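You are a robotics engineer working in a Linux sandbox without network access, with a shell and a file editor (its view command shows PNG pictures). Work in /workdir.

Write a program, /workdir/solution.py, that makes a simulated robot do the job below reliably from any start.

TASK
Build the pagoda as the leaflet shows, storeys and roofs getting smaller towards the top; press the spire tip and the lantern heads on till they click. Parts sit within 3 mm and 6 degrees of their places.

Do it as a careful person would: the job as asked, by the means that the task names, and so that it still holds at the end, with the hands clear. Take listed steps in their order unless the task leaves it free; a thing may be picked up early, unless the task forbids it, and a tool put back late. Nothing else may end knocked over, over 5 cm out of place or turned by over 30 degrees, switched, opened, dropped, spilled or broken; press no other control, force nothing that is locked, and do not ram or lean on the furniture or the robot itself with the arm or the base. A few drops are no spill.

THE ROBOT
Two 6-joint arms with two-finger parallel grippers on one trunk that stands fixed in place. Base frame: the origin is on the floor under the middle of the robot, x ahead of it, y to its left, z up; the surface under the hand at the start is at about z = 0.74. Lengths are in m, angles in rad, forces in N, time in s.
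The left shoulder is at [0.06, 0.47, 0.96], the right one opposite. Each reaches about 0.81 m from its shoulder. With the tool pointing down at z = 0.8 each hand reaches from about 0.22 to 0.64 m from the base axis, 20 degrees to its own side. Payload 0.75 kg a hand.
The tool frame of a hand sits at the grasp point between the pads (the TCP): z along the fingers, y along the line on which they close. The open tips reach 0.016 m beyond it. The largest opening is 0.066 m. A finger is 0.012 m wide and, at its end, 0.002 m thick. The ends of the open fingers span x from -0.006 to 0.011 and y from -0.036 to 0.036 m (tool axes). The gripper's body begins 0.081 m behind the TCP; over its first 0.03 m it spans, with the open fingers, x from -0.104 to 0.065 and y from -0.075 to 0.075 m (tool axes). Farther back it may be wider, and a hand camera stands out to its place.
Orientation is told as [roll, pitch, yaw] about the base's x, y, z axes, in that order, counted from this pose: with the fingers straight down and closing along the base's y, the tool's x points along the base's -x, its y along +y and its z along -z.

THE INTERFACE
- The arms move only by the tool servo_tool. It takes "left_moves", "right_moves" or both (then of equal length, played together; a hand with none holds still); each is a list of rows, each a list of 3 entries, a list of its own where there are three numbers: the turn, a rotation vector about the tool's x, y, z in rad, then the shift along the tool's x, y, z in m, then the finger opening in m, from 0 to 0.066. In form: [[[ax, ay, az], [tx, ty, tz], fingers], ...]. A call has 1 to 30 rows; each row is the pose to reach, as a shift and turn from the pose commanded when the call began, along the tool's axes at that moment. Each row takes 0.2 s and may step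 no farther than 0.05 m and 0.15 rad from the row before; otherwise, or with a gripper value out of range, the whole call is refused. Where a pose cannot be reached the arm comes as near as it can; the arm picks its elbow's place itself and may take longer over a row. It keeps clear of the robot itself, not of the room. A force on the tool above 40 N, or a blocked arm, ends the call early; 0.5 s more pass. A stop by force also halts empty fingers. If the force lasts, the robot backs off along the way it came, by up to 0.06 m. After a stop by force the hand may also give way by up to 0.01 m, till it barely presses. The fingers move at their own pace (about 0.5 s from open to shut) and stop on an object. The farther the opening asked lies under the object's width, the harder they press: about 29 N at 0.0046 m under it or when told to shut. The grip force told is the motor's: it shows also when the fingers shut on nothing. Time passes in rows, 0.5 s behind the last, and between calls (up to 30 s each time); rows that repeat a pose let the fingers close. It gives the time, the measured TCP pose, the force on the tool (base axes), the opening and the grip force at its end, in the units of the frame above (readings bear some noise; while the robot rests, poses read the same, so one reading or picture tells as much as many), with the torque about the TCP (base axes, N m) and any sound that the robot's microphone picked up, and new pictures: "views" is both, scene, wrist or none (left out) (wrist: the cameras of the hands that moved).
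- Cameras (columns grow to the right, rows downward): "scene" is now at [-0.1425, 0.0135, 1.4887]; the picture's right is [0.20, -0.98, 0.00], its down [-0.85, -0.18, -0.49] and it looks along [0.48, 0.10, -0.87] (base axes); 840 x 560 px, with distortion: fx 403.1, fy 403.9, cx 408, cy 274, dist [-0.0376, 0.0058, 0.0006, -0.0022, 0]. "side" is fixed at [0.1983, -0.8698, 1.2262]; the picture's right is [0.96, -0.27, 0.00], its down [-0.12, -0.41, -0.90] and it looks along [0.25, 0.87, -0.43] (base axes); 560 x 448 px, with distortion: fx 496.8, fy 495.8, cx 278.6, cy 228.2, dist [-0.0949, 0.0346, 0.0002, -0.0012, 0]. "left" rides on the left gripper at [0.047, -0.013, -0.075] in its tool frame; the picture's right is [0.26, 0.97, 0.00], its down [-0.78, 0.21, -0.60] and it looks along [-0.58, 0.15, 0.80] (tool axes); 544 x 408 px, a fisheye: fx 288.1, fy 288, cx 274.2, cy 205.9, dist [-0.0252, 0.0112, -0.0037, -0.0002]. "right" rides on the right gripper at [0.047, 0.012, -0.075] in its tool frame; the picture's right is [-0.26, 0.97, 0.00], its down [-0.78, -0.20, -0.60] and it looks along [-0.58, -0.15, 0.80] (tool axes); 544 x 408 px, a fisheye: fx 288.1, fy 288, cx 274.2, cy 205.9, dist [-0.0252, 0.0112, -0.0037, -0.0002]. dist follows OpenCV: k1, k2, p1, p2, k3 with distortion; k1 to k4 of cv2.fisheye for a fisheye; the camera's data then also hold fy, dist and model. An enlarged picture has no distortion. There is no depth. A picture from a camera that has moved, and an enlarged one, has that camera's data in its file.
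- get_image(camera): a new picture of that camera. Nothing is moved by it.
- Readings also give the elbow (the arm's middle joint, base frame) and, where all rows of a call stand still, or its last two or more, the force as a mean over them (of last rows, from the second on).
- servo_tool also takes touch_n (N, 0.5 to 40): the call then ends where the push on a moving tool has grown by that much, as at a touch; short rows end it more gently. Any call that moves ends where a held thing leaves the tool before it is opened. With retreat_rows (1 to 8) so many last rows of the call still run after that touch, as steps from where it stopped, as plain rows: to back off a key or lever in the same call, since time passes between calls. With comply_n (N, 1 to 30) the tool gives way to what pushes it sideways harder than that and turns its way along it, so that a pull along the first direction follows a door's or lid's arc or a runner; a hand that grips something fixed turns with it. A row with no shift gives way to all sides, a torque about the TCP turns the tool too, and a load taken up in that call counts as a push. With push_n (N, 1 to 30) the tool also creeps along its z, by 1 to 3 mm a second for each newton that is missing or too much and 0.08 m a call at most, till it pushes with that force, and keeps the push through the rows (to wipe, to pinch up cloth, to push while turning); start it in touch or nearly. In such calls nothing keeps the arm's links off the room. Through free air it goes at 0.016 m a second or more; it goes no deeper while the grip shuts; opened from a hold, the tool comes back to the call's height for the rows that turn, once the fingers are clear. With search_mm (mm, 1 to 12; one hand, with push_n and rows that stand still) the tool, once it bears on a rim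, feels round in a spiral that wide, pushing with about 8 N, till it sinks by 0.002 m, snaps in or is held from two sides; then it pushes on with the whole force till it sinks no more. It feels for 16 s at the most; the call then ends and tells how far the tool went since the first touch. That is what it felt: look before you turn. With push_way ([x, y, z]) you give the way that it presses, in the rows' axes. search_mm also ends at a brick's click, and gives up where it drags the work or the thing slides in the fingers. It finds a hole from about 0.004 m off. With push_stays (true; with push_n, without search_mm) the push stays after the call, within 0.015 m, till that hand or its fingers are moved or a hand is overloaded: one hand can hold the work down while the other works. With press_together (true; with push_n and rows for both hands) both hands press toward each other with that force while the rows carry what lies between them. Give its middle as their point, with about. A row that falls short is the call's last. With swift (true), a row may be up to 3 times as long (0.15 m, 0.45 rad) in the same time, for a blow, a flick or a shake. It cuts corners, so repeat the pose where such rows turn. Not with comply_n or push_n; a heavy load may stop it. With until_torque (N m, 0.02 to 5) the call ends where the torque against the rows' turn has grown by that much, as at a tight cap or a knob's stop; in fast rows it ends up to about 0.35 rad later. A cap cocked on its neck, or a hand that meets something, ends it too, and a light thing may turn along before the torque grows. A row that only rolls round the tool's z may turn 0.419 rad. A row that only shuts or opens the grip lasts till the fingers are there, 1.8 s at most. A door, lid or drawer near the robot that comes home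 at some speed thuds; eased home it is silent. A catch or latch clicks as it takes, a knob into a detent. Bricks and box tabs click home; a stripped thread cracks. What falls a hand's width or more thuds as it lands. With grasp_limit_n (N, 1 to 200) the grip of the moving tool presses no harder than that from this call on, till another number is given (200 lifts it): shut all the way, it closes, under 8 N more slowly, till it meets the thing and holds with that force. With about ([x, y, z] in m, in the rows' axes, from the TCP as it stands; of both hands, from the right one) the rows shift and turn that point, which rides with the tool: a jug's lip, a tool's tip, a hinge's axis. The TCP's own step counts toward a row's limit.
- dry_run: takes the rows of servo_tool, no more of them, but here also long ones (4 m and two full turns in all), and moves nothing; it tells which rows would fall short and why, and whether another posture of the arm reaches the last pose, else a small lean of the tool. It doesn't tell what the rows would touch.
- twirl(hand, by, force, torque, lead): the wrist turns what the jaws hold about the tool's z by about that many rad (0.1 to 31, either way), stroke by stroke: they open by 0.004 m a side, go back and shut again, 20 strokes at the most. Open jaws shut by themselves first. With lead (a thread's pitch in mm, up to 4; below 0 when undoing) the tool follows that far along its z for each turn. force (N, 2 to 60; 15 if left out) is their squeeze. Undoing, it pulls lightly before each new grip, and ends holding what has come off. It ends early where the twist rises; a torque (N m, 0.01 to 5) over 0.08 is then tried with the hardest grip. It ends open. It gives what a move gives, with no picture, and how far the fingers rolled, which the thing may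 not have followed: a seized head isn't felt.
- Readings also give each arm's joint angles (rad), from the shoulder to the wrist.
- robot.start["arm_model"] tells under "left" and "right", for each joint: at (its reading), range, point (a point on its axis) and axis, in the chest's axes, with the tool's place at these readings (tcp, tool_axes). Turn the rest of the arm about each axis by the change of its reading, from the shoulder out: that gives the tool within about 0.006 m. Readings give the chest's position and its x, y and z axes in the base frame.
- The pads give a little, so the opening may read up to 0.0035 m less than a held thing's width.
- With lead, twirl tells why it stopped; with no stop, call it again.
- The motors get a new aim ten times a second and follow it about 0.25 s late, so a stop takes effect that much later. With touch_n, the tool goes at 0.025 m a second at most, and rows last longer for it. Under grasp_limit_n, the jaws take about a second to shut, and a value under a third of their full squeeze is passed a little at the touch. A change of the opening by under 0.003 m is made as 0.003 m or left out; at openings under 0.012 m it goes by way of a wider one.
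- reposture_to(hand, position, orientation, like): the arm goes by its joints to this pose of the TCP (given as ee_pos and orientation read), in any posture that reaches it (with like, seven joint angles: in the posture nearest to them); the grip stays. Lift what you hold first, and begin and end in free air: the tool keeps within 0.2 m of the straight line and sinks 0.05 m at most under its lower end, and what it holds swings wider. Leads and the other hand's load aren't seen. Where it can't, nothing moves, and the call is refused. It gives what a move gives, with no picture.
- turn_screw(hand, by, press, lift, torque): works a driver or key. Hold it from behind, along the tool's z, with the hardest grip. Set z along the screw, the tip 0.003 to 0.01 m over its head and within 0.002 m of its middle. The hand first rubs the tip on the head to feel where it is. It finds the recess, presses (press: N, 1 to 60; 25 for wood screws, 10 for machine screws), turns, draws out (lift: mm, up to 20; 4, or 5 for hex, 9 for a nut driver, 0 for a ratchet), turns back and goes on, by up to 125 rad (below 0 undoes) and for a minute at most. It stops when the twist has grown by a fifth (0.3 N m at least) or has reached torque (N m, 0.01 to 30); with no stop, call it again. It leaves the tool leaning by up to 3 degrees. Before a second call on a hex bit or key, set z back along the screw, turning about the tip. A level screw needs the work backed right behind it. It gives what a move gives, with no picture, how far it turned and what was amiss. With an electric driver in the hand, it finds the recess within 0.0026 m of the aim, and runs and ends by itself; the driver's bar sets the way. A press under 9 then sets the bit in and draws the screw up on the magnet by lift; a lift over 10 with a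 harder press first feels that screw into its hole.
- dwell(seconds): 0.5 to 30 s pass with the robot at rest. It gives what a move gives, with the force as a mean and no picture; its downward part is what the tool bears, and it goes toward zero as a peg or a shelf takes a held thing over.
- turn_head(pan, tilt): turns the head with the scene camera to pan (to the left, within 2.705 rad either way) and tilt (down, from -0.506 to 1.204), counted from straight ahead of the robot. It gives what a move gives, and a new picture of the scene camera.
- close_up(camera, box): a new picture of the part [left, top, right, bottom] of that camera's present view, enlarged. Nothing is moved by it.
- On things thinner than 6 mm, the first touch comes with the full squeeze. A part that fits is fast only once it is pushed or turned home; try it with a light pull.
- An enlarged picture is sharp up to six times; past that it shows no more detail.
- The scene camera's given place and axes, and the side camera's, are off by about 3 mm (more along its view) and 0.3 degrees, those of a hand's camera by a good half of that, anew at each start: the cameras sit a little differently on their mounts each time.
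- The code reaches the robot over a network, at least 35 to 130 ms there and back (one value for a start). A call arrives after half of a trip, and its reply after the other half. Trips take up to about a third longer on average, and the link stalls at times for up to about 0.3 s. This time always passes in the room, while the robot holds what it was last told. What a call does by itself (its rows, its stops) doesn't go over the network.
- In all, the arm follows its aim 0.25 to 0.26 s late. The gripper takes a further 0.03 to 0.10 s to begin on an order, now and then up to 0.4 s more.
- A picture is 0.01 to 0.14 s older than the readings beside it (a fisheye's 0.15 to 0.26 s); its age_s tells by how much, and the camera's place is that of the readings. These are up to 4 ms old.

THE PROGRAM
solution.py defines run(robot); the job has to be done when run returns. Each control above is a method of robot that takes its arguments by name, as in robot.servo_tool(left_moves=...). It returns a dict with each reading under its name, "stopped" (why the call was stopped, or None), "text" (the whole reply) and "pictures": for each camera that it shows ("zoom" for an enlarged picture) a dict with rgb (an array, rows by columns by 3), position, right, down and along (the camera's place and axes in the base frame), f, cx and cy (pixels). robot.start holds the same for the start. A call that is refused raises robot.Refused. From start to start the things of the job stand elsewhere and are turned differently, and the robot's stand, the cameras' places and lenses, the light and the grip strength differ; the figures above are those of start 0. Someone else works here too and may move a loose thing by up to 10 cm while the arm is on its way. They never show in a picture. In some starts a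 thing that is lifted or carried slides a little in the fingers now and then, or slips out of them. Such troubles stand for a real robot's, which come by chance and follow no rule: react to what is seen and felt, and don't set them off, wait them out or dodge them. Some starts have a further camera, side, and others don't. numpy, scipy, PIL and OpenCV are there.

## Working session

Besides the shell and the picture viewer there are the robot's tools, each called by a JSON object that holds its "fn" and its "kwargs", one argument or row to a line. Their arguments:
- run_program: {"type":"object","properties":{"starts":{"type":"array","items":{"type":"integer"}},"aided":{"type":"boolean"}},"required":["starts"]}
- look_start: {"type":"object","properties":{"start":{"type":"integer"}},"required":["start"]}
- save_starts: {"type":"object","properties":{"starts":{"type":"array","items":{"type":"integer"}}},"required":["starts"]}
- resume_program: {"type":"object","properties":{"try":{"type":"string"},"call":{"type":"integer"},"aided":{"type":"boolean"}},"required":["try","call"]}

Start 0 reads:
time: 0.0
left_ee_pos: [0.2863, 0.0348, 1.0462]
left_orientation: [0.023, 0.012, -0.007]
left_ft_force: [0.9, 0.1, 0.3]
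left_moment: [0.02, 0.03, 0.01]
left_grip_width: 0.066
left_grip_force: 0.0
left_joint angles: [1.091, 0.52, 0.0, 0.866, 0.0, 1.782, 1.084]
left_elbow: [0.1531, 0.292, 1.191]
right_ee_pos: [0.3332, -0.3487, 1.037]
right_orientation: [-0.009, 0.017, 0.002]
right_ft_force: [-0.8, -0.3, 0.2]
right_moment: [0.02, -0.05, -0.04]
right_grip_width: 0.066
right_grip_force: 0.0
right_joint angles: [0.419, -0.182, 0.0, 1.85, -0.002, 1.494, 0.415]
right_elbow: [0.0641, -0.4679, 1.266]
chest position: [-0.0001, 0.0002, 0.96]
chest axes: [[1.0, 0.0, 0.0], [0.0, 1.0, 0.0], [0.0, 0.0, 1.0]]
head pan, tilt: [0.206, 1.059]
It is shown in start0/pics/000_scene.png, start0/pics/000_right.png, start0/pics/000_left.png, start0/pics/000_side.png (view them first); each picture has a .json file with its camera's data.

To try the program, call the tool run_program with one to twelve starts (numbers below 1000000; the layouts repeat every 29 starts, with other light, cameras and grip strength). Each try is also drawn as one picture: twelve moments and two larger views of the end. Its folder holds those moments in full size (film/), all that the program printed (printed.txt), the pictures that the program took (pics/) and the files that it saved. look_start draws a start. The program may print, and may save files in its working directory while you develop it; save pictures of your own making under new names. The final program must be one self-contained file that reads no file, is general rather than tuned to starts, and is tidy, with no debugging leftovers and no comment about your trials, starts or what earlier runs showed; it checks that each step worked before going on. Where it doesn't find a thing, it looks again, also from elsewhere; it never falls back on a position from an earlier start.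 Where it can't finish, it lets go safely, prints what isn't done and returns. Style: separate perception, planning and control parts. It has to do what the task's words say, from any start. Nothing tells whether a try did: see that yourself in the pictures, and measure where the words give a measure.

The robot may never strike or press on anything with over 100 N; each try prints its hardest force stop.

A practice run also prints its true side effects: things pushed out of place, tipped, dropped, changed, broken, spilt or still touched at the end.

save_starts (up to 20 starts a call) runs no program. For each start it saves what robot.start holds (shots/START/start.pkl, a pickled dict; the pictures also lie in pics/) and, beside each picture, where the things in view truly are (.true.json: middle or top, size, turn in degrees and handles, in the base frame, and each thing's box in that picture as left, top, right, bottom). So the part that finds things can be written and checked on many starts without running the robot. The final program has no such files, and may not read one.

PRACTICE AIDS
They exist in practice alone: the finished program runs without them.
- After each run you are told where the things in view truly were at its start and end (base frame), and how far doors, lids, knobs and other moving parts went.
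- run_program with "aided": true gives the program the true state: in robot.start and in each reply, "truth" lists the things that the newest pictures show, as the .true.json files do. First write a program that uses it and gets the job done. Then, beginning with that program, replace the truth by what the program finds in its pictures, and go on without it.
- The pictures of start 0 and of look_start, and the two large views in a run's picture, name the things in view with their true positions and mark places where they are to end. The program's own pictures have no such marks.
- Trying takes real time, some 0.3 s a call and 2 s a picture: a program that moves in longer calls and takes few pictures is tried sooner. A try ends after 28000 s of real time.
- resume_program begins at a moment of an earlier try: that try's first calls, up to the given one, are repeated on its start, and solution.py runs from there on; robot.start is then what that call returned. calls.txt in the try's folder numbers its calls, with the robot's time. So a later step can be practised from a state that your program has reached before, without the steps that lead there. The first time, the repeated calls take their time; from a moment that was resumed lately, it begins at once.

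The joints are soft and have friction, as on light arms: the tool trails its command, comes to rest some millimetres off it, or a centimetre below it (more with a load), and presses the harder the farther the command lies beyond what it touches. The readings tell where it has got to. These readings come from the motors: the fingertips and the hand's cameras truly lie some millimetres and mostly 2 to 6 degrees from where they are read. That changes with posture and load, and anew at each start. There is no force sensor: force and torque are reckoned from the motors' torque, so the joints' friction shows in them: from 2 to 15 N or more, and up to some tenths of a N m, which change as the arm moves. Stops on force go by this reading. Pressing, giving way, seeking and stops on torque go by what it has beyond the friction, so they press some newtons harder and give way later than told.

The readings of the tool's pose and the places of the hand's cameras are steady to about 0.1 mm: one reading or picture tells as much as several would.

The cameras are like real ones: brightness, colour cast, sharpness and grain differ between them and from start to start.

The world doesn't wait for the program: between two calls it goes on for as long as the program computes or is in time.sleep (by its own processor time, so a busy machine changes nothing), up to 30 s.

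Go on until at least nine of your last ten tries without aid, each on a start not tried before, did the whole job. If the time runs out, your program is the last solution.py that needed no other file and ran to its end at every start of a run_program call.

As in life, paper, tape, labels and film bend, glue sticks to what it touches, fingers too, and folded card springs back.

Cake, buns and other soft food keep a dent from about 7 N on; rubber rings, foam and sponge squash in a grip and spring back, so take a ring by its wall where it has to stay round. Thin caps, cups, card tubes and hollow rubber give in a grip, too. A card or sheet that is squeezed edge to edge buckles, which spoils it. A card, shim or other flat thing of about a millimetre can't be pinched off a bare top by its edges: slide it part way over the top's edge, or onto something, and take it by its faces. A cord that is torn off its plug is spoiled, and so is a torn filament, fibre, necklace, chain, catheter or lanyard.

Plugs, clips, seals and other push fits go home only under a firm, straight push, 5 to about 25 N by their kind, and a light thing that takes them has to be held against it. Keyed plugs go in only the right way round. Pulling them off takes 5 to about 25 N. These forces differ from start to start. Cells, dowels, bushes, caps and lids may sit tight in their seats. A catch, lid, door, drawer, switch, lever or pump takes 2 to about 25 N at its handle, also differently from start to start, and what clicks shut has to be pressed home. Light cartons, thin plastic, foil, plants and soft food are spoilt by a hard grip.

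```bash
cd /workdir; ls -laR . | head -50; cat start0/pics/*.json; nproc; free -g; python3 -c "import cv2, scipy, numpy; print(cv2.__version__, scipy.__version__, numpy.__version__)"; pip list 2>/dev/null
```

```text
.:
total 16
drwxr-xr-x  4 agent agent 4096 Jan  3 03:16 .
drwxr-xr-x 22 root  root  4096 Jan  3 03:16 ..
drwxr-xr-x  2 agent agent 4096 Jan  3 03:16 pics
drwxr-xr-x  3 agent agent 4096 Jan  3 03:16 start0

./pics:
total 8
drwxr-xr-x 2 agent agent 4096 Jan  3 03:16 .
drwxr-xr-x 4 agent agent 4096 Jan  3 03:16 ..

./start0:
total 12
drwxr-xr-x 3 agent agent 4096 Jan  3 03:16 .
drwxr-xr-x 4 agent agent 4096 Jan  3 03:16 ..
drwxr-xr-x 2 agent agent 4096 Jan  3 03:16 pics

./start0/pics:
total 1776
drwxr-xr-x 2 agent agent   4096 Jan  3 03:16 .
drwxr-xr-x 3 agent agent   4096 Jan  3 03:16 ..
-rw-r--r-- 1 agent agent    275 Jan  1  1970 000_left.json
-rw-r--r-- 1 agent agent 315630 Jan  1  1970 000_left.png
-rw-r--r-- 1 agent agent    278 Jan  1  1970 000_right.json
-rw-r--r-- 1 agent agent 315134 Jan  1  1970 000_right.png
-rw-r--r-- 1 agent agent    277 Jan  1  1970 000_scene.json
-rw-r--r-- 1 agent agent 725686 Jan  1  1970 000_scene.png
-rw-r--r-- 1 agent agent    278 Jan  1  1970 000_side.json
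-rw-r--r-- 1 agent agent 429591 Jan  1  1970 000_side.png
{"position": [0.2389, 0.0213, 1.1224], "right": [-0.2482, 0.9684, 0.0253], "down": [0.784, 0.1854, 0.5924], "along": [0.5689, 0.1668, -0.8053], "f": 288.1, "cx": 274.2, "cy": 205.9, "fy": 288.0, "dist": [-0.0252, 0.0112, -0.0037, -0.0002], "model": "fisheye", "age_s": 0.246}{"position": [0.2872, -0.3358, 1.1133], "right": [0.254, 0.9671, -0.0127], "down": [0.7864, -0.1988, 0.5849], "along": [0.5631, -0.1586, -0.8111], "f": 288.1, "cx": 274.2, "cy": 205.9, "fy": 288.0, "dist": [-0.0252, 0.0112, -0.0037, -0.0002], "model": "fisheye", "age_s": 0.219}{"position": [-0.1425, 0.0135, 1.4887], "right": [0.2044, -0.9789, 0.0], "down": [-0.8539, -0.1783, -0.489], "along": [0.4787, 0.0999, -0.8723], "f": 403.1, "cx": 408.0, "cy": 274.0, "fy": 403.9, "dist": [-0.0376, 0.0058, 0.0006, -0.0022, 0], "model": "radial", "age_s": 0.041}{"position": [0.1983, -0.8698, 1.2262], "right": [0.9624, -0.2718, 0.0], "down": [-0.1172, -0.4149, -0.9023], "along": [0.2452, 0.8683, -0.4311], "f": 496.8, "cx": 278.6, "cy": 228.2, "fy": 495.8, "dist": [-0.0949, 0.0346, 0.0002, -0.0012, 0], "model": "radial", "age_s": 0.053}2
               total        used        free      shared  buff/cache   available
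Mem:               3           0           3           0           0           3
Swap:              0           0           0
4.12.0 1.16.1 2.3.5
```

View /workdir/start0/pics/000_scene.png

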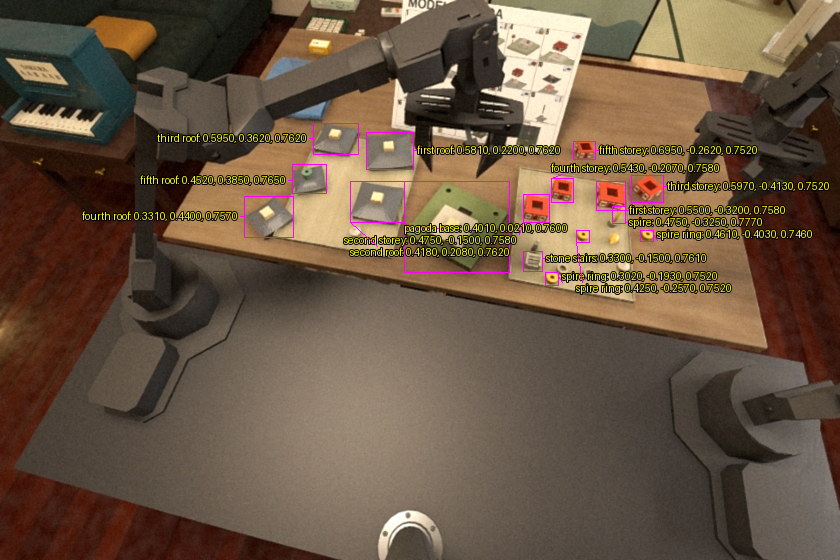

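View /workdir/start0/pics/000_right.png

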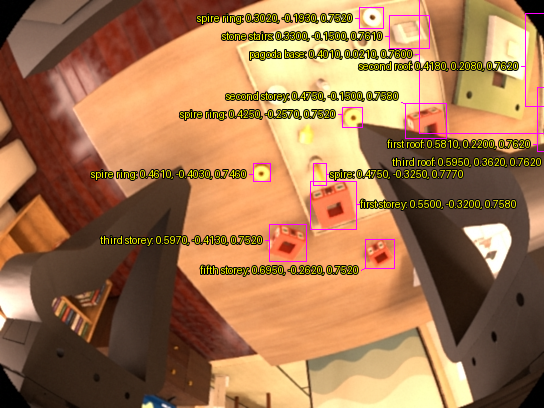

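View /workdir/start0/pics/000_left.png

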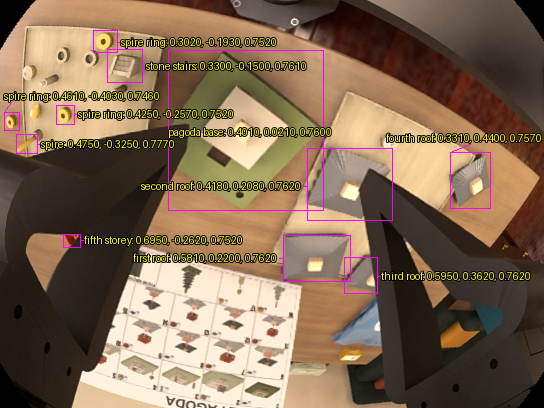

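View /workdir/start0/pics/000_side.png

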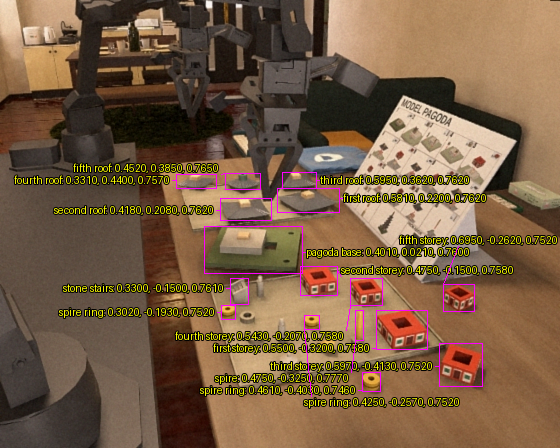

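{"fn": "save_starts", "kwargs": {
  "starts": [0,1,2,3,4,5,6,7,8,9,10,11,12,13,14,15,16,17,18,19]
}}

```text
shots/0: start.pkl, pics/000_scene.true.json, pics/000_right.true.json, pics/000_left.true.json, pics/000_side.true.json
shots/1: start.pkl, pics/000_scene.true.json, pics/000_right.true.json, pics/000_left.true.json, pics/000_side.true.json
shots/2: start.pkl, pics/000_scene.true.json, pics/000_right.true.json, pics/000_left.true.json, pics/000_side.true.json
shots/3: start.pkl, pics/000_scene.true.json, pics/000_right.true.json, pics/000_left.true.json, pics/000_side.true.json
shots/4: start.pkl, pics/000_scene.true.json, pics/000_right.true.json, pics/000_left.true.json, pics/000_side.true.json
shots/5: start.pkl, pics/000_scene.true.json, pics/000_right.true.json, pics/000_left.true.json, pics/000_side.true.json
shots/6: start.pkl, pics/000_scene.true.json, pics/000_right.true.json, pics/000_left.true.json, pics/000_side.true.json
shots/7: start.pkl, pics/000_scene.true.json, pics/000_right.true.json, pics/000_left.true.json, pics/000_side.true.json
shots/8: start.pkl, pics/000_scene.true.json, pics/000_right.true.json, pics/000_left.true.json, pics/000_side.true.json
shots/9: start.pkl, pics/000_scene.true.json, pics/000_right.true.json, pics/000_left.true.json, pics/000_side.true.json
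shots/10: start.pkl, pics/000_scene.true.json, pics/000_right.true.json, pics/000_left.true.json, pics/000_side.true.json
shots/11: start.pkl, pics/000_scene.true.json, pics/000_right.true.json, pics/000_left.true.json, pics/000_side.true.json
shots/12: start.pkl, pics/000_scene.true.json, pics/000_right.true.json, pics/000_left.true.json, pics/000_side.true.json
shots/13: start.pkl, pics/000_scene.true.json, pics/000_right.true.json, pics/000_left.true.json, pics/000_side.true.json
shots/14: start.pkl, pics/000_scene.true.json, pics/000_right.true.json, pics/000_left.true.json, pics/000_side.true.json
shots/15: start.pkl, pics/000_scene.true.json, pics/000_right.true.json, pics/000_left.true.json, pics/000_side.true.json
shots/16: start.pkl, pics/000_scene.true.json, pics/000_right.true.json, pics/000_left.true.json, pics/000_side.true.json
shots/17: start.pkl, pics/000_scene.true.json, pics/000_right.true.json, pics/000_left.true.json, pics/000_side.true.json
shots/18: start.pkl, pics/000_scene.true.json, pics/000_right.true.json, pics/000_left.true.json, pics/000_side.true.json
shots/19: start.pkl, pics/000_scene.true.json, pics/000_right.true.json, pics/000_left.true.json, pics/000_side.true.json
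```

```bash
cd /workdir; ls -R shots | head -40; cat shots/0/pics/*.true.json | head -150
```

```text
shots:
0
1
10
11
12
13
14
15
16
17
18
19
2
3
4
5
6
7
8
9

shots/0:
pics
start.pkl

shots/0/pics:
000_left.json
000_left.png
000_left.true.json
000_right.json
000_right.png
000_right.true.json
000_scene.json
000_scene.png
000_scene.true.json
000_side.json
000_side.png
000_side.true.json

{"time_s": 0.0, "things": [{"name": "pagoda base", "centre": [0.401, 0.021, 0.76], "size": [0.17, 0.18, 0.04], "yaw": 69.0, "tilt": 0, "foot_top_z": [0.74, 0.78], "box": [168, 50, 323, 210]}, {"name": "stone stairs", "centre": [0.33, -0.15, 0.761], "size": [0.032, 0.024, 0.031], "yaw": -90.0, "tilt": 0, "foot_top_z": [0.746, 0.777], "box": [107, 49, 142, 82]}, {"name": "first storey", "centre": [0.55, -0.32, 0.758], "size": [0.056, 0.056, 0.024], "yaw": -90.0, "tilt": 0, "foot_top_z": [0.746, 0.77]}, {"name": "first roof", "centre": [0.581, 0.22, 0.762], "size": [0.112, 0.112, 0.032], "yaw": 17.0, "tilt": 0, "foot_top_z": [0.746, 0.778], "box": [283, 235, 350, 281]}, {"name": "second storey", "centre": [0.475, -0.15, 0.758], "size": [0.051, 0.051, 0.024], "yaw": -90.0, "tilt": 0, "foot_top_z": [0.746, 0.77]}, {"name": "second roof", "centre": [0.418, 0.208, 0.762], "size": [0.102, 0.102, 0.032], "yaw": -90.0, "tilt": 0, "foot_top_z": [0.746, 0.778], "box": [307, 148, 392, 220]}, {"name": "third storey", "centre": [0.597, -0.413, 0.752], "size": [0.046, 0.046, 0.024], "yaw": -47.0, "tilt": 0, "foot_top_z": [0.74, 0.764]}, {"name": "third roof", "centre": [0.595, 0.362, 0.762], "size": [0.092, 0.092, 0.032], "yaw": -2.0, "tilt": 0, "foot_top_z": [0.746, 0.778], "box": [344, 257, 377, 293]}, {"name": "fourth storey", "centre": [0.543, -0.207, 0.758], "size": [0.041, 0.041, 0.024], "yaw": -92.0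, "tilt": 0, "foot_top_z": [0.746, 0.77]}, {"name": "fourth roof", "centre": [0.331, 0.44, 0.757], "size": [0.082, 0.082, 0.032], "yaw": -36.0, "tilt": 3, "foot_top_z": [0.738, 0.776], "box": [450, 152, 490, 208]}, {"name": "fifth storey", "centre": [0.695, -0.262, 0.752], "size": [0.036, 0.036, 0.024], "yaw": -74.0, "tilt": 0, "foot_top_z": [0.74, 0.764], "box": [63, 234, 80, 247]}, {"name": "fifth roof", "centre": [0.452, 0.385, 0.765], "size": [0.072, 0.072, 0.038], "yaw": -65.0, "tilt": 0, "foot_top_z": [0.746, 0.783]}, {"name": "spire", "centre": [0.475, -0.325, 0.777], "size": [0.008, 0.008, 0.062], "yaw": -90.0, "tilt": 0, "foot_top_z": [0.746, 0.808], "box": [16, 134, 37, 153]}, {"name": "spire ring", "centre": [0.302, -0.193, 0.752], "size": [0.023, 0.023, 0.012], "yaw": 103.0, "tilt": 0, "foot_top_z": [0.746, 0.758], "box": [93, 30, 117, 52]}, {"name": "spire ring", "centre": [0.461, -0.403, 0.746], "size": [0.023, 0.023, 0.012], "yaw": -48.0, "tilt": 0, "foot_top_z": [0.74, 0.752], "box": [4, 112, 19, 130]}, {"name": "spire ring", "centre": [0.425, -0.257, 0.752], "size": [0.023, 0.023, 0.012], "yaw": 98.0, "tilt": 0, "foot_top_z": [0.746, 0.758], "box": [56, 105, 74, 124]}]}{"time_s": 0.0, "things": [{"name": "pagoda base", "centre": [0.401, 0.021, 0.76], "size": [0.17, 0.18, 0.04], "yaw": 69.0, "tilt": 0, "foot_top_z": [0.74, 0.78], "box": [419, -23, 565, 133]}, {"name": "stone stairs", "centre": [0.33, -0.15, 0.761], "size": [0.032, 0.024, 0.031], "yaw": -90.0, "tilt": 0, "foot_top_z": [0.746, 0.777], "box": [389, 15, 429, 48]}, {"name": "first storey", "centre": [0.55, -0.32, 0.758], "size": [0.056, 0.056, 0.024], "yaw": -90.0, "tilt": 0, "foot_top_z": [0.746, 0.77], "box": [310, 181, 356, 229]}, {"name": "first roof", "centre": [0.581, 0.22, 0.762], "size":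 [0.112, 0.112, 0.032], "yaw": 17.0, "tilt": 0, "foot_top_z": [0.746, 0.778], "box": [537, 87, 581, 151]}, {"name": "second storey", "centre": [0.475, -0.15, 0.758], "size": [0.051, 0.051, 0.024], "yaw": -90.0, "tilt": 0, "foot_top_z": [0.746, 0.77], "box": [405, 103, 446, 138]}, {"name": "second roof", "centre": [0.418, 0.208, 0.762], "size": [0.102, 0.102, 0.032], "yaw": -90.0, "tilt": 0, "foot_top_z": [0.746, 0.778], "box": [525, 13, 583, 106]}, {"name": "third storey", "centre": [0.597, -0.413, 0.752], "size": [0.046, 0.046, 0.024], "yaw": -47.0, "tilt": 0, "foot_top_z": [0.74, 0.764], "box": [269, 224, 306, 261]}, {"name": "third roof", "centre": [0.595, 0.362, 0.762], "size": [0.092, 0.092, 0.032], "yaw": -2.0, "tilt": 0, "foot_top_z": [0.746, 0.778], "box": [572, 108, 591, 154]}, {"name": "fourth storey", "centre": [0.543, -0.207, 0.758], "size": [0.041, 0.041, 0.024], "yaw": -92.0, "tilt": 0, "foot_top_z": [0.746, 0.77]}, {"name": "fourth roof", "centre": [0.331, 0.44, 0.757], "size": [0.082, 0.082, 0.032], "yaw": -36.0, "tilt": 3, "foot_top_z": [0.738, 0.776]}, {"name": "fifth storey", "centre": [0.695, -0.262, 0.752], "size": [0.036, 0.036, 0.024], "yaw": -74.0, "tilt": 0, "foot_top_z": [0.74, 0.764], "box": [365, 239, 394, 268]}, {"name": "fifth roof", "centre": [0.452, 0.385, 0.765], "size": [0.072, 0.072, 0.038], "yaw": -65.0, "tilt": 0, "foot_top_z": [0.746, 0.783]}, {"name": "spire", "centre": [0.475, -0.325, 0.777], "size": [0.008, 0.008, 0.062], "yaw": -90.0, "tilt": 0, "foot_top_z": [0.746, 0.808], "box": [313, 163, 326, 185]}, {"name": "spire ring", "centre": [0.302, -0.193, 0.752], "size": [0.023, 0.023, 0.012], "yaw": 103.0, "tilt": 0, "foot_top_z": [0.746, 0.758], "box": [359, 7, 383, 28]}, {"name": "spire ring", "centre": [0.461, -0.403, 0.746], "size":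 [0.023, 0.023, 0.012], "yaw": -48.0, "tilt": 0, "foot_top_z": [0.74, 0.752], "box": [253, 163, 270, 181]}, {"name": "spire ring", "centre": [0.425, -0.257, 0.752], "size": [0.023, 0.023, 0.012], "yaw": 98.0, "tilt": 0, "foot_top_z": [0.746, 0.758], "box": [342, 107, 362, 127]}]}{"time_s": 0.0, "things": [{"name": "pagoda base", "centre": [0.401, 0.021, 0.76], "size": [0.17, 0.18, 0.04], "yaw": 69.0, "tilt": 0, "foot_top_z": [0.74, 0.78], "box": [404, 181, 509, 272]}, {"name": "stone stairs", "centre": [0.33, -0.15, 0.761], "size": [0.032, 0.024, 0.031], "yaw": -90.0, "tilt": 0, "foot_top_z": [0.746, 0.777], "box": [523, 251, 542, 271]}, {"name": "first storey", "centre": [0.55, -0.32, 0.758], "size": [0.056, 0.056, 0.024], "yaw": -90.0, "tilt": 0, "foot_top_z": [0.746, 0.77], "box": [596, 181, 625, 210]}, {"name": "first roof", "centre": [0.581, 0.22, 0.762], "size": [0.112, 0.112, 0.032], "yaw": 17.0, "tilt": 0, "foot_top_z": [0.746, 0.778], "box": [366, 132, 413, 169]}, {"name": "second storey", "centre": [0.475, -0.15, 0.758], "size": [0.051, 0.051, 0.024], "yaw": -90.0, "tilt": 0, "foot_top_z": [0.746, 0.77], "box": [523, 194, 549, 222]}, {"name": "second roof", "centre": [0.418, 0.208, 0.762], "size": [0.102, 0.102, 0.032], "yaw": -90.0, "tilt": 0, "foot_top_z": [0.746, 0.778], "box": [350, 181, 404, 222]}, {"name": "third storey", "centre": [0.597, -0.413, 0.752], "size": [0.046, 0.046, 0.024], "yaw": -47.0, "tilt": 0, "foot_top_z": [0.74, 0.764], "box": [631, 175, 663, 202]}, {"name": "third roof", "centre": [0.595, 0.362, 0.762], "size": [0.092, 0.092, 0.032], "yaw": -2.0, "tilt": 0, "foot_top_z": [0.746, 0.778], "box": [313, 123, 358, 154]}, {"name": "fourth storey", "centre": [0.543, -0.207, 0.758], "size": [0.041, 0.041, 0.024], "yaw": -92.0, "tilt": 0, "foot_top_z":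 [0.746, 0.77], "box": [551, 178, 573, 202]}, {"name": "fourth roof", "centre": [0.331, 0.44, 0.757], "size": [0.082, 0.082, 0.032], "yaw": -36.0, "tilt": 3, "foot_top_z": [0.738, 0.776], "box": [244, 196, 293, 237]}, {"name": "fifth storey", "centre": [0.695, -0.262, 0.752], "size": [0.036, 0.036, 0.024], "yaw": -74.0, "tilt": 0, "foot_top_z": [0.74, 0.764], "box": [573, 141, 595, 159]}, {"name": "fifth roof", "centre": [0.452, 0.385, 0.765], "size": [0.072, 0.072, 0.038], "yaw": -65.0, "tilt": 0, "foot_top_z": [0.746, 0.783], "box": [292, 164, 326, 193]}, {"name": "spire", "centre": [0.475, -0.325, 0.777], "size": [0.008, 0.008, 0.062], "yaw": -90.0, "tilt": 0, "foot_top_z": [0.746, 0.808], "box": [612, 206, 625, 223]}, {"name": "spire ring", "centre": [0.302, -0.193, 0.752], "size": [0.023, 0.023, 0.012], "yaw": 103.0, "tilt": 0, "foot_top_z": [0.746, 0.758], "box": [545, 272, 558, 285]}, {"name": "spire ring", "centre": [0.461, -0.403, 0.746], "size": [0.023, 0.023, 0.012], "yaw": -48.0, "tilt": 0, "foot_top_z": [0.74, 0.752], "box": [640, 230, 653, 241]}, {"name": "spire ring", "centre": [0.425, -0.257, 0.752], "size": [0.023, 0.023, 0.012], "yaw": 98.0, "tilt": 0, "foot_top_z": [0.746, 0.758], "box": [576, 230, 589, 242]}]}{"time_s": 0.0, "things": [{"name": "pagoda base", "centre": [0.401, 0.021, 0.76], "size": [0.17, 0.18, 0.04], "yaw": 69.0, "tilt": 0, "foot_top_z": [0.74, 0.78], "box": [204, 226, 302, 273]}, {"name": "stone stairs", "centre": [0.33, -0.15, 0.761], "size": [0.032, 0.024, 0.031], "yaw": -90.0, "tilt": 0, "foot_top_z": [0.746, 0.777], "box": [230, 278, 248, 304]}, {"name": "first storey", "centre": [0.55, -0.32, 0.758], "size": [0.056, 0.056, 0.024], "yaw": -90.0, "tilt": 0, "foot_top_z": [0.746, 0.77], "box": [376, 310, 427, 349]}, {"name": "first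 roof", "centre": [0.581, 0.22, 0.762], "size": [0.112, 0.112, 0.032], "yaw": 17.0, "tilt": 0, "foot_top_z": [0.746, 0.778], "box": [277, 188, 339, 212]}, {"name": "second storey", "centre": [0.475, -0.15, 0.758], "size": [0.051, 0.051, 0.024], "yaw": -90.0, "tilt": 0, "foot_top_z": [0.746, 0.77], "box": [300, 266, 337, 295]}, {"name": "second roof", "centre": [0.418, 0.208, 0.762], "size": [0.102, 0.102, 0.032], "yaw": -90.0, "tilt": 0, "foot_top_z": [0.746, 0.778], "box": [220, 198, 271, 220]}, {"name": "third storey", "centre": [0.597, -0.413, 0.752], "size": [0.046, 0.046, 0.024], "yaw": -47.0, "tilt": 0, "foot_top_z": [0.74, 0.764], "box": [439, 343, 482, 386]}, {"name": "third roof", "centre": [0.595, 0.362, 0.762], "size": [0.092, 0.092, 0.032], "yaw": -2.0, "tilt": 0, "foot_top_z": [0.746, 0.778], "box": [282, 172, 316, 188]}, {"name": "fourth storey", "centre": [0.543, -0.207, 0.758], "size": [0.041, 0.041, 0.024], "yaw": -92.0, "tilt": 0, "foot_top_z": [0.746, 0.77], "box": [350, 278, 382, 305]}, {"name": "fourth roof", "centre": [0.331, 0.44, 0.757], "size": [0.082, 0.082, 0.032], "yaw": -36.0, "tilt": 3, "foot_top_z": [0.738, 0.776], "box": [176, 174, 216, 188]}, {"name": "fifth storey", "centre": [0.695, -0.262, 0.752], "size": [0.036, 0.036, 0.024], "yaw": -74.0, "tilt": 0, "foot_top_z": [0.74, 0.764], "box": [443, 284, 474, 311]}, {"name": "fifth roof", "centre": [0.452, 0.385, 0.765], "size": [0.072, 0.072, 0.038], "yaw": -65.0, "tilt": 0, "foot_top_z": [0.746, 0.783], "box": [225, 173, 260, 189]}, {"name": "spire", "centre": [0.475, -0.325, 0.777], "size": [0.008, 0.008, 0.062], "yaw": -90.0, "tilt": 0, "foot_top_z": [0.746, 0.808], "box": [355, 310, 363, 340]}, {"name": "spire ring", "centre": [0.302, -0.193, 0.752], "size": [0.023, 0.023, 0.012], "yaw":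 103.0, "tilt": 0, "foot_top_z": [0.746, 0.758], "box": [221, 305, 235, 319]}, {"name": "spire ring", "centre": [0.461, -0.403, 0.746], "size": [0.023, 0.023, 0.012], "yaw": -48.0, "tilt": 0, "foot_top_z": [0.74, 0.752], "box": [362, 372, 380, 391]}, {"name": "spire ring", "centre": [0.425, -0.257, 0.752], "size": [0.023, 0.023, 0.012], "yaw": 98.0, "tilt": 0, "foot_top_z": [0.746, 0.758], "box": [304, 315, 319, 329]}]}
```

{"fn": "save_starts", "kwargs": {
  "starts": [20,21,22,23,24,25,26,27,28]
}}

```text
shots/20: start.pkl, pics/000_scene.true.json, pics/000_right.true.json, pics/000_left.true.json, pics/000_side.true.json
shots/21: start.pkl, pics/000_scene.true.json, pics/000_right.true.json, pics/000_left.true.json, pics/000_side.true.json
shots/22: start.pkl, pics/000_scene.true.json, pics/000_right.true.json, pics/000_left.true.json, pics/000_side.true.json
shots/23: start.pkl, pics/000_scene.true.json, pics/000_right.true.json, pics/000_left.true.json, pics/000_side.true.json
shots/24: start.pkl, pics/000_scene.true.json, pics/000_right.true.json, pics/000_left.true.json, pics/000_side.true.json
shots/25: start.pkl, pics/000_scene.true.json, pics/000_right.true.json, pics/000_left.true.json, pics/000_side.true.json
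shots/26: start.pkl, pics/000_scene.true.json, pics/000_right.true.json, pics/000_left.true.json, pics/000_side.true.json
shots/27: start.pkl, pics/000_scene.true.json, pics/000_right.true.json, pics/000_left.true.json, pics/000_side.true.json
shots/28: start.pkl, pics/000_scene.true.json, pics/000_right.true.json, pics/000_left.true.json, pics/000_side.true.json
```

```bash
cd /workdir; python3 -c "
import pickle
s=pickle.load(open('shots/0/start.pkl','rb'))
for k,v in s.items():
    if k=='pictures':
        for c,p in v.items(): print(c,{a:(b if a!='rgb' else b.shape) for a,b in p.items()})
    else: print(k,repr(v))
"
python3 - <<'E'
import cv2,numpy as np
for j,r in enumerate([range(0,6),range(6,12),range(12,18)]):
    ims=[cv2.imread(f'/workdir/shots/{i}/pics/000_scene.png') for i in r]
    m=np.vstack([np.hstack(ims[k:k+2]) for k in (0,2,4)])
    cv2.imwrite(f'/workdir/pics/m{j}.png',m)
E
```

```text
stopped None
text 'time: 0.0\nleft_ee_pos: [0.2863, 0.0348, 1.0462]\nleft_orientation: [0.023, 0.012, -0.007]\nleft_ft_force: [0.9, 0.1, 0.3]\nleft_moment: [0.02, 0.03, 0.01]\nleft_grip_width: 0.066\nleft_grip_force: 0.0\nleft_joint angles: [1.091, 0.52, 0.0, 0.866, 0.0, 1.782, 1.084]\nleft_elbow: [0.1531, 0.292, 1.191]\nright_ee_pos: [0.3332, -0.3487, 1.037]\nright_orientation: [-0.009, 0.017, 0.002]\nright_ft_force: [-0.8, -0.3, 0.2]\nright_moment: [0.02, -0.05, -0.04]\nright_grip_width: 0.066\nright_grip_force: 0.0\nright_joint angles: [0.419, -0.182, 0.0, 1.85, -0.002, 1.494, 0.415]\nright_elbow: [0.0641, -0.4679, 1.266]\nchest position: [-0.0001, 0.0002, 0.96]\nchest axes: [[1.0, 0.0, 0.0], [0.0, 1.0, 0.0], [0.0, 0.0, 1.0]]\nhead pan, tilt: [0.206, 1.059]'
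time 0.0
left_ee_pos [0.2863, 0.0348, 1.0462]
left_orientation [0.023, 0.012, -0.007]
left_ft_force [0.9, 0.1, 0.3]
left_moment [0.02, 0.03, 0.01]
left_grip_width 0.066
left_grip_force 0.0
left_joint angles [1.091, 0.52, 0.0, 0.866, 0.0, 1.782, 1.084]
left_elbow [0.1531, 0.292, 1.191]
right_ee_pos [0.3332, -0.3487, 1.037]
right_orientation [-0.009, 0.017, 0.002]
right_ft_force [-0.8, -0.3, 0.2]
right_moment [0.02, -0.05, -0.04]
right_grip_width 0.066
right_grip_force 0.0
right_joint angles [0.419, -0.182, 0.0, 1.85, -0.002, 1.494, 0.415]
right_elbow [0.0641, -0.4679, 1.266]
chest position [-0.0001, 0.0002, 0.96]
chest axes [[1.0, 0.0, 0.0], [0.0, 1.0, 0.0], [0.0, 0.0, 1.0]]
head pan, tilt [0.206, 1.059]
scene {'position': array([-0.1425,  0.0135,  1.4887]), 'right': array([ 0.2044, -0.9789,  0.    ]), 'down': array([-0.8539, -0.1783, -0.489 ]), 'along': array([ 0.4787,  0.0999, -0.8723]), 'f': 403.1, 'cx': 408.0, 'cy': 274.0, 'fy': 403.9, 'dist': array([-0.0376,  0.0058,  0.0006, -0.0022,  0.    ]), 'model': 'radial', 'age_s': 0.041, 'rgb': (560, 840, 3)}
right {'position': array([ 0.2872, -0.3358,  1.1133]), 'right': array([ 0.254 ,  0.9671, -0.0127]), 'down': array([ 0.7864, -0.1988,  0.5849]), 'along': array([ 0.5631, -0.1586, -0.8111]), 'f': 288.1, 'cx': 274.2, 'cy': 205.9, 'fy': 288.0, 'dist': array([-0.0252,  0.0112, -0.0037, -0.0002]), 'model': 'fisheye', 'age_s': 0.219, 'rgb': (408, 544, 3)}
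left {'position': array([0.2389, 0.0213, 1.1224]), 'right': array([-0.2482,  0.9684,  0.0253]), 'down': array([0.784 , 0.1854, 0.5924]), 'along': array([ 0.5689,  0.1668, -0.8053]), 'f': 288.1, 'cx': 274.2, 'cy': 205.9, 'fy': 288.0, 'dist': array([-0.0252,  0.0112, -0.0037, -0.0002]), 'model': 'fisheye', 'age_s': 0.246, 'rgb': (408, 544, 3)}
side {'position': array([ 0.1983, -0.8698,  1.2262]), 'right': array([ 0.9624, -0.2718,  0.    ]), 'down': array([-0.1172, -0.4149, -0.9023]), 'along': array([ 0.2452,  0.8683, -0.4311]), 'f': 496.8, 'cx': 278.6, 'cy': 228.2, 'fy': 495.8, 'dist': array([-0.0949,  0.0346,  0.0002, -0.0012,  0.    ]), 'model': 'radial', 'age_s': 0.053, 'rgb': (448, 560, 3)}
arm_model {'left': {'at': [1.09118, 0.52063, 0.0, 0.86481, 0.00052, 1.78181, 1.08315], 'range': [[-3.05433, 3.05433], [-1.81514, 1.22173], [0.0, 0.0], [0.03491, 3.10669], [-3.05433, 3.05433], [-1.8326, 2.19911], [-3.05433, 3.05433]], 'point': [[0.06, 0.47, -0.048], [0.06, 0.47, 0.0], [0.06, 0.47, 0.0], [0.1527, 0.2918, 0.2306], [0.2434, 0.1174, 0.2675], [0.2888, 0.0302, 0.2859], [0.2875, 0.0325, 0.1812]], 'axis': [[0.0, 0.0, -1.0], [0.8872, 0.4614, 0.0], [0.0, 0.0, 0.0], [0.8872, 0.4614, 0.0], [-0.4535, 0.872, -0.1843], [0.8872, 0.4614, -0.0005], [0.0123, -0.0224, 0.9997]], 'slides': [False, False, False, False, False, False, False], 'tcp': [0.2864, 0.0347, 0.0863], 'tool_axes': [[-0.9999, 0.0073, 0.0116], [0.0076, 0.9997, 0.0223], [-0.0115, 0.0224, -0.9997]]}, 'right': {'at': [0.41836, -0.18186, 0.0, 1.85005, -0.00087, 1.494, 0.41486], 'range': [[-3.05433, 3.05433], [-1.81514, 1.22173], [0.0, 0.0], [0.03491, 3.10669], [-3.05433, 3.05433], [-1.8326, 2.19911], [-3.05433, 3.05433]], 'point': [[0.06, -0.47, -0.0481], [0.06, -0.47, 0.0], [0.06, -0.47, 0.0], [0.0639, -0.4683, 0.3058], [0.2458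, -0.3874, 0.2864], [0.3368, -0.347, 0.2767], [0.3348, -0.3479, 0.1719]], 'axis': [[0.0, 0.0, 1.0], [-0.4062, 0.9138, 0.0], [0.0, 0.0, 0.0], [-0.4062, 0.9138, 0.0], [0.9095, 0.4043, -0.0972], [-0.4063, 0.9138, -0.0009], [-0.0184, -0.0092, -0.9998]], 'slides': [False, False, False, False, False, False, False], 'tcp': [0.3332, -0.3488, 0.077], 'tool_axes': [[-0.9998, -0.0025, 0.0177], [-0.0027, 1.0, -0.0092], [-0.0176, -0.0092, -0.9998]]}}
```

View /workdir/pics/m0.png

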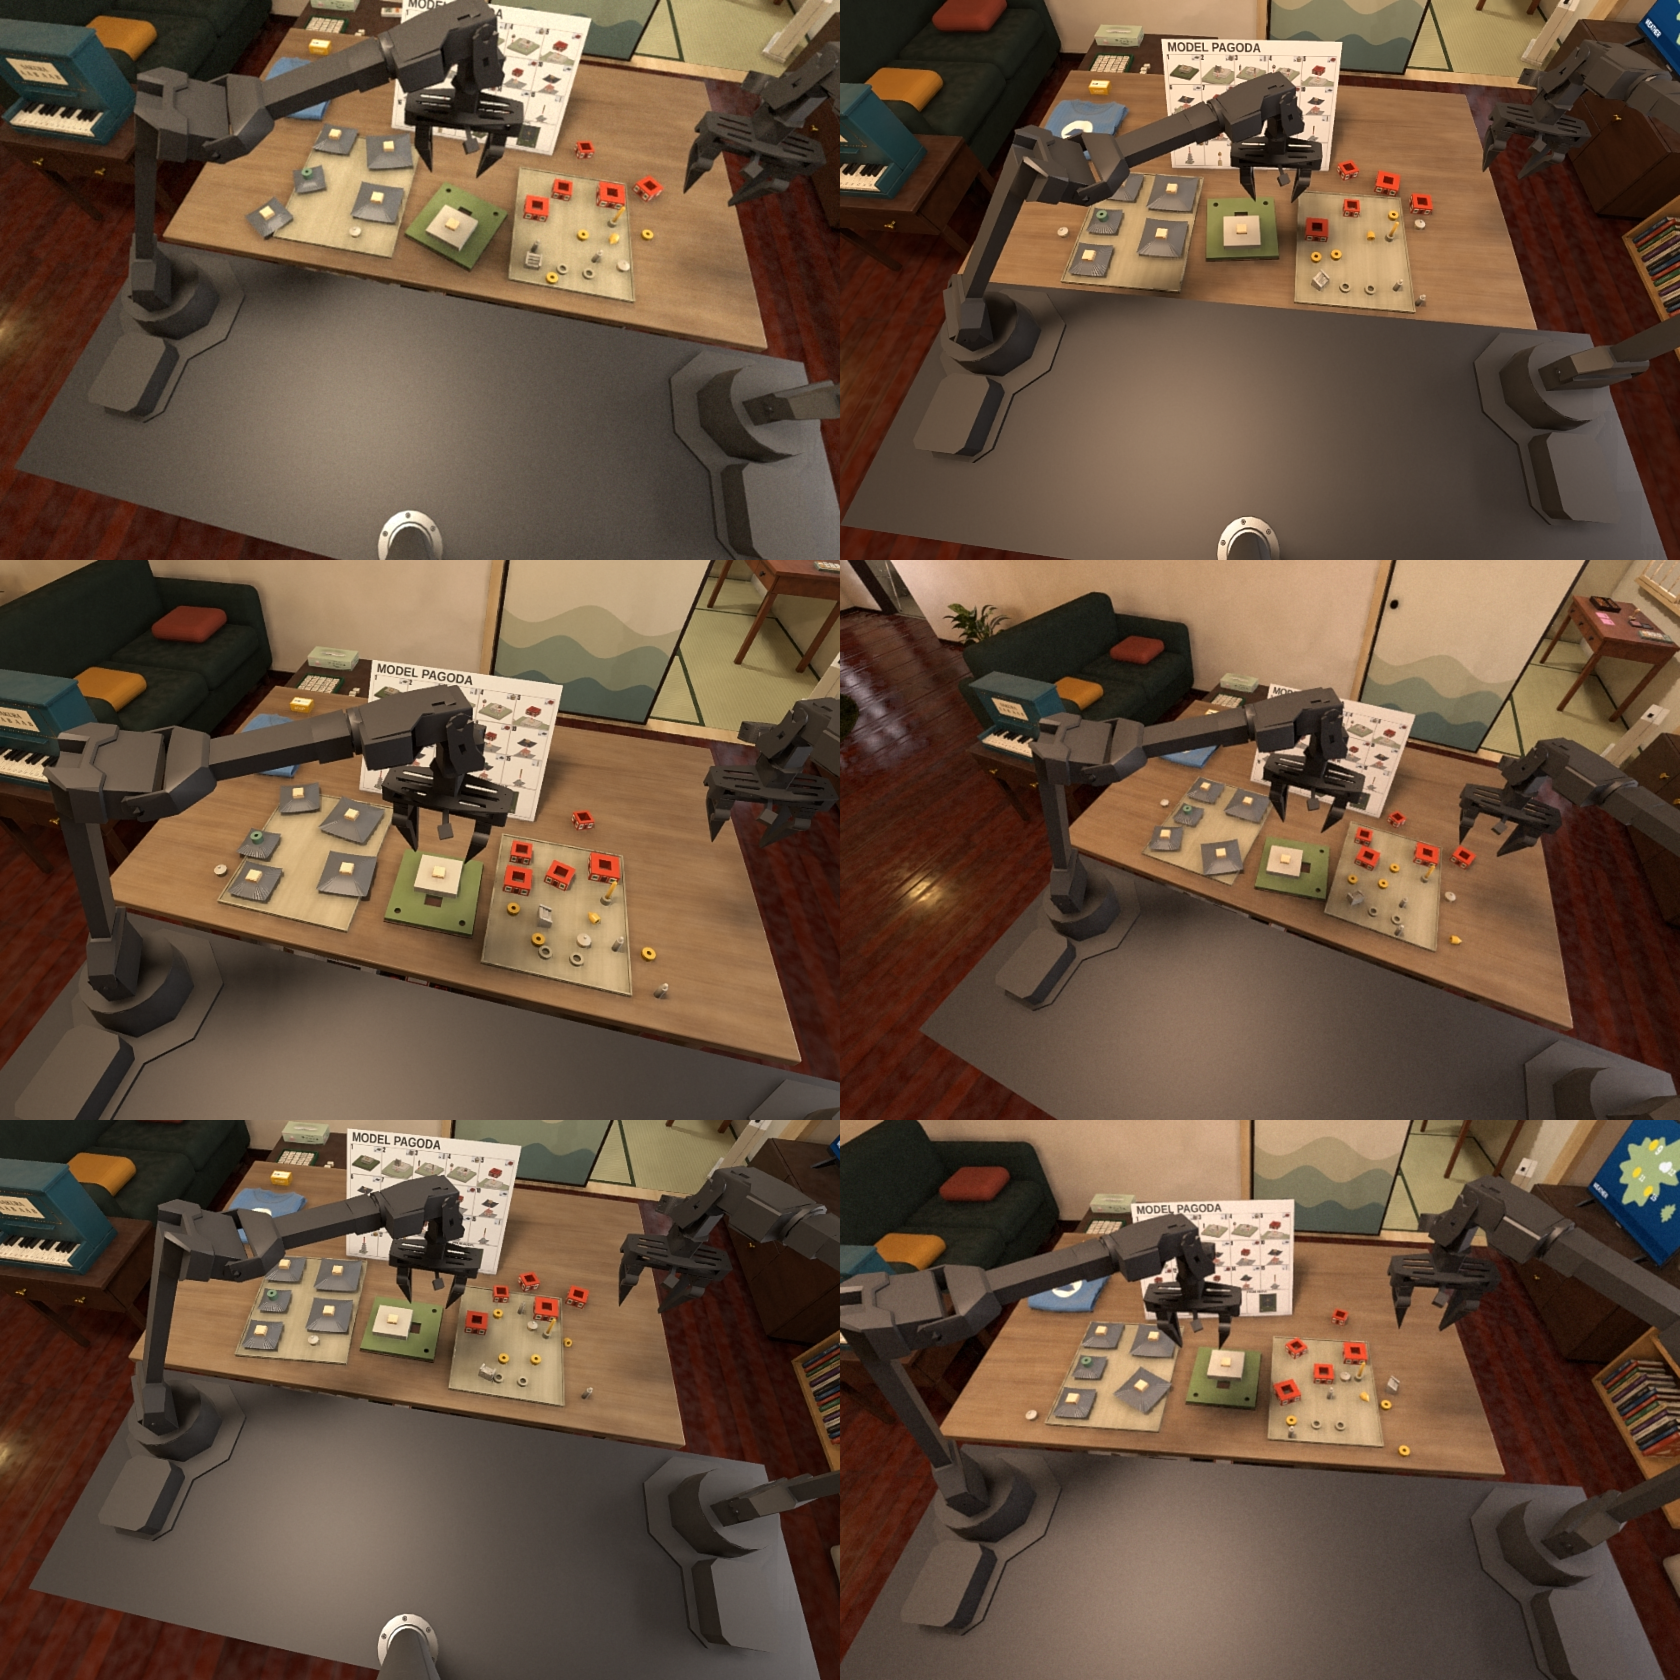

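View /workdir/pics/m1.png

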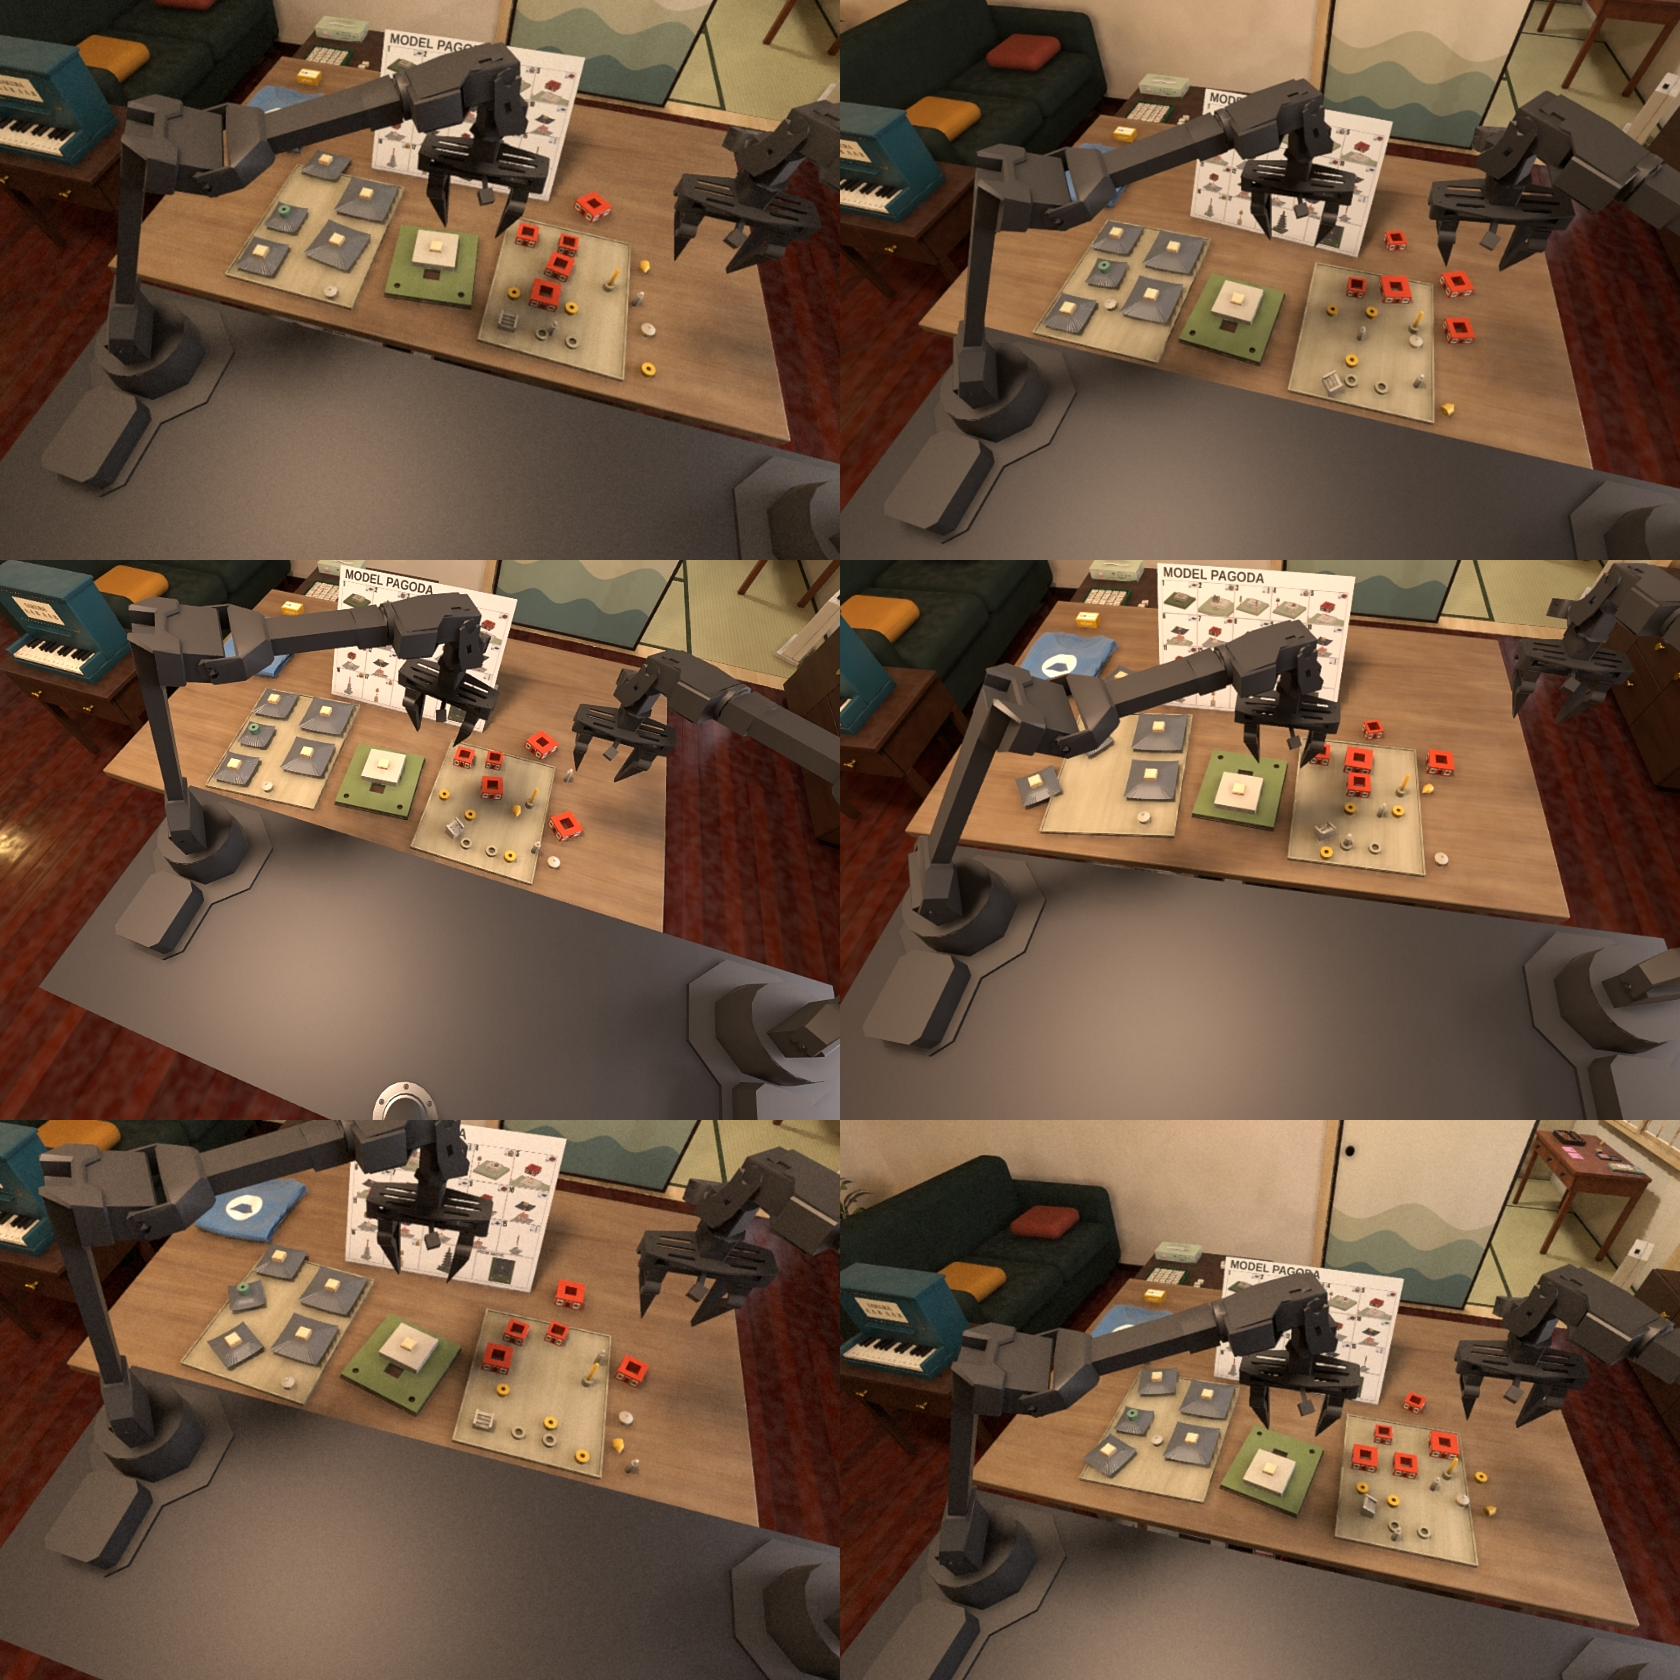

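{"fn": "look_start", "kwargs": {
  "start": 1
}}

```text
time: 0.0
left_ee_pos: [0.3519, 0.0088, 0.9536]
left_orientation: [0.021, 0.014, -0.007]
left_ft_force: [0.0, 0.9, -0.2]
left_moment: [0.02, 0.01, -0.01]
left_grip_width: 0.0661
left_grip_force: 0.0
left_joint angles: [1.007, 0.77, 0.0, 0.737, 0.0, 1.662, 0.998]
left_elbow: [0.1948, 0.257, 1.1342]
right_ee_pos: [0.4156, -0.4076, 1.0025]
right_orientation: [-0.007, 0.021, 0.0]
right_ft_force: [0.3, 0.3, -0.3]
right_moment: [0.02, 0.03, -0.05]
right_grip_width: 0.0661
right_grip_force: 0.0
right_joint angles: [0.175, 0.037, 0.0, 1.719, -0.003, 1.408, 0.175]
right_elbow: [0.1292, -0.458, 1.2579]
chest position: [-0.0, 0.0001, 0.9602]
chest axes: [[1.0, 0.0, 0.0], [0.0, 1.0, 0.0], [0.0, 0.0, 1.0]]
head pan, tilt: [0.094, 1.04]
pictures: runs/003_start1/pics/000_scene.png, runs/003_start1/pics/000_right.png, runs/003_start1/pics/000_left.png, runs/003_start1/pics/000_side.png
```

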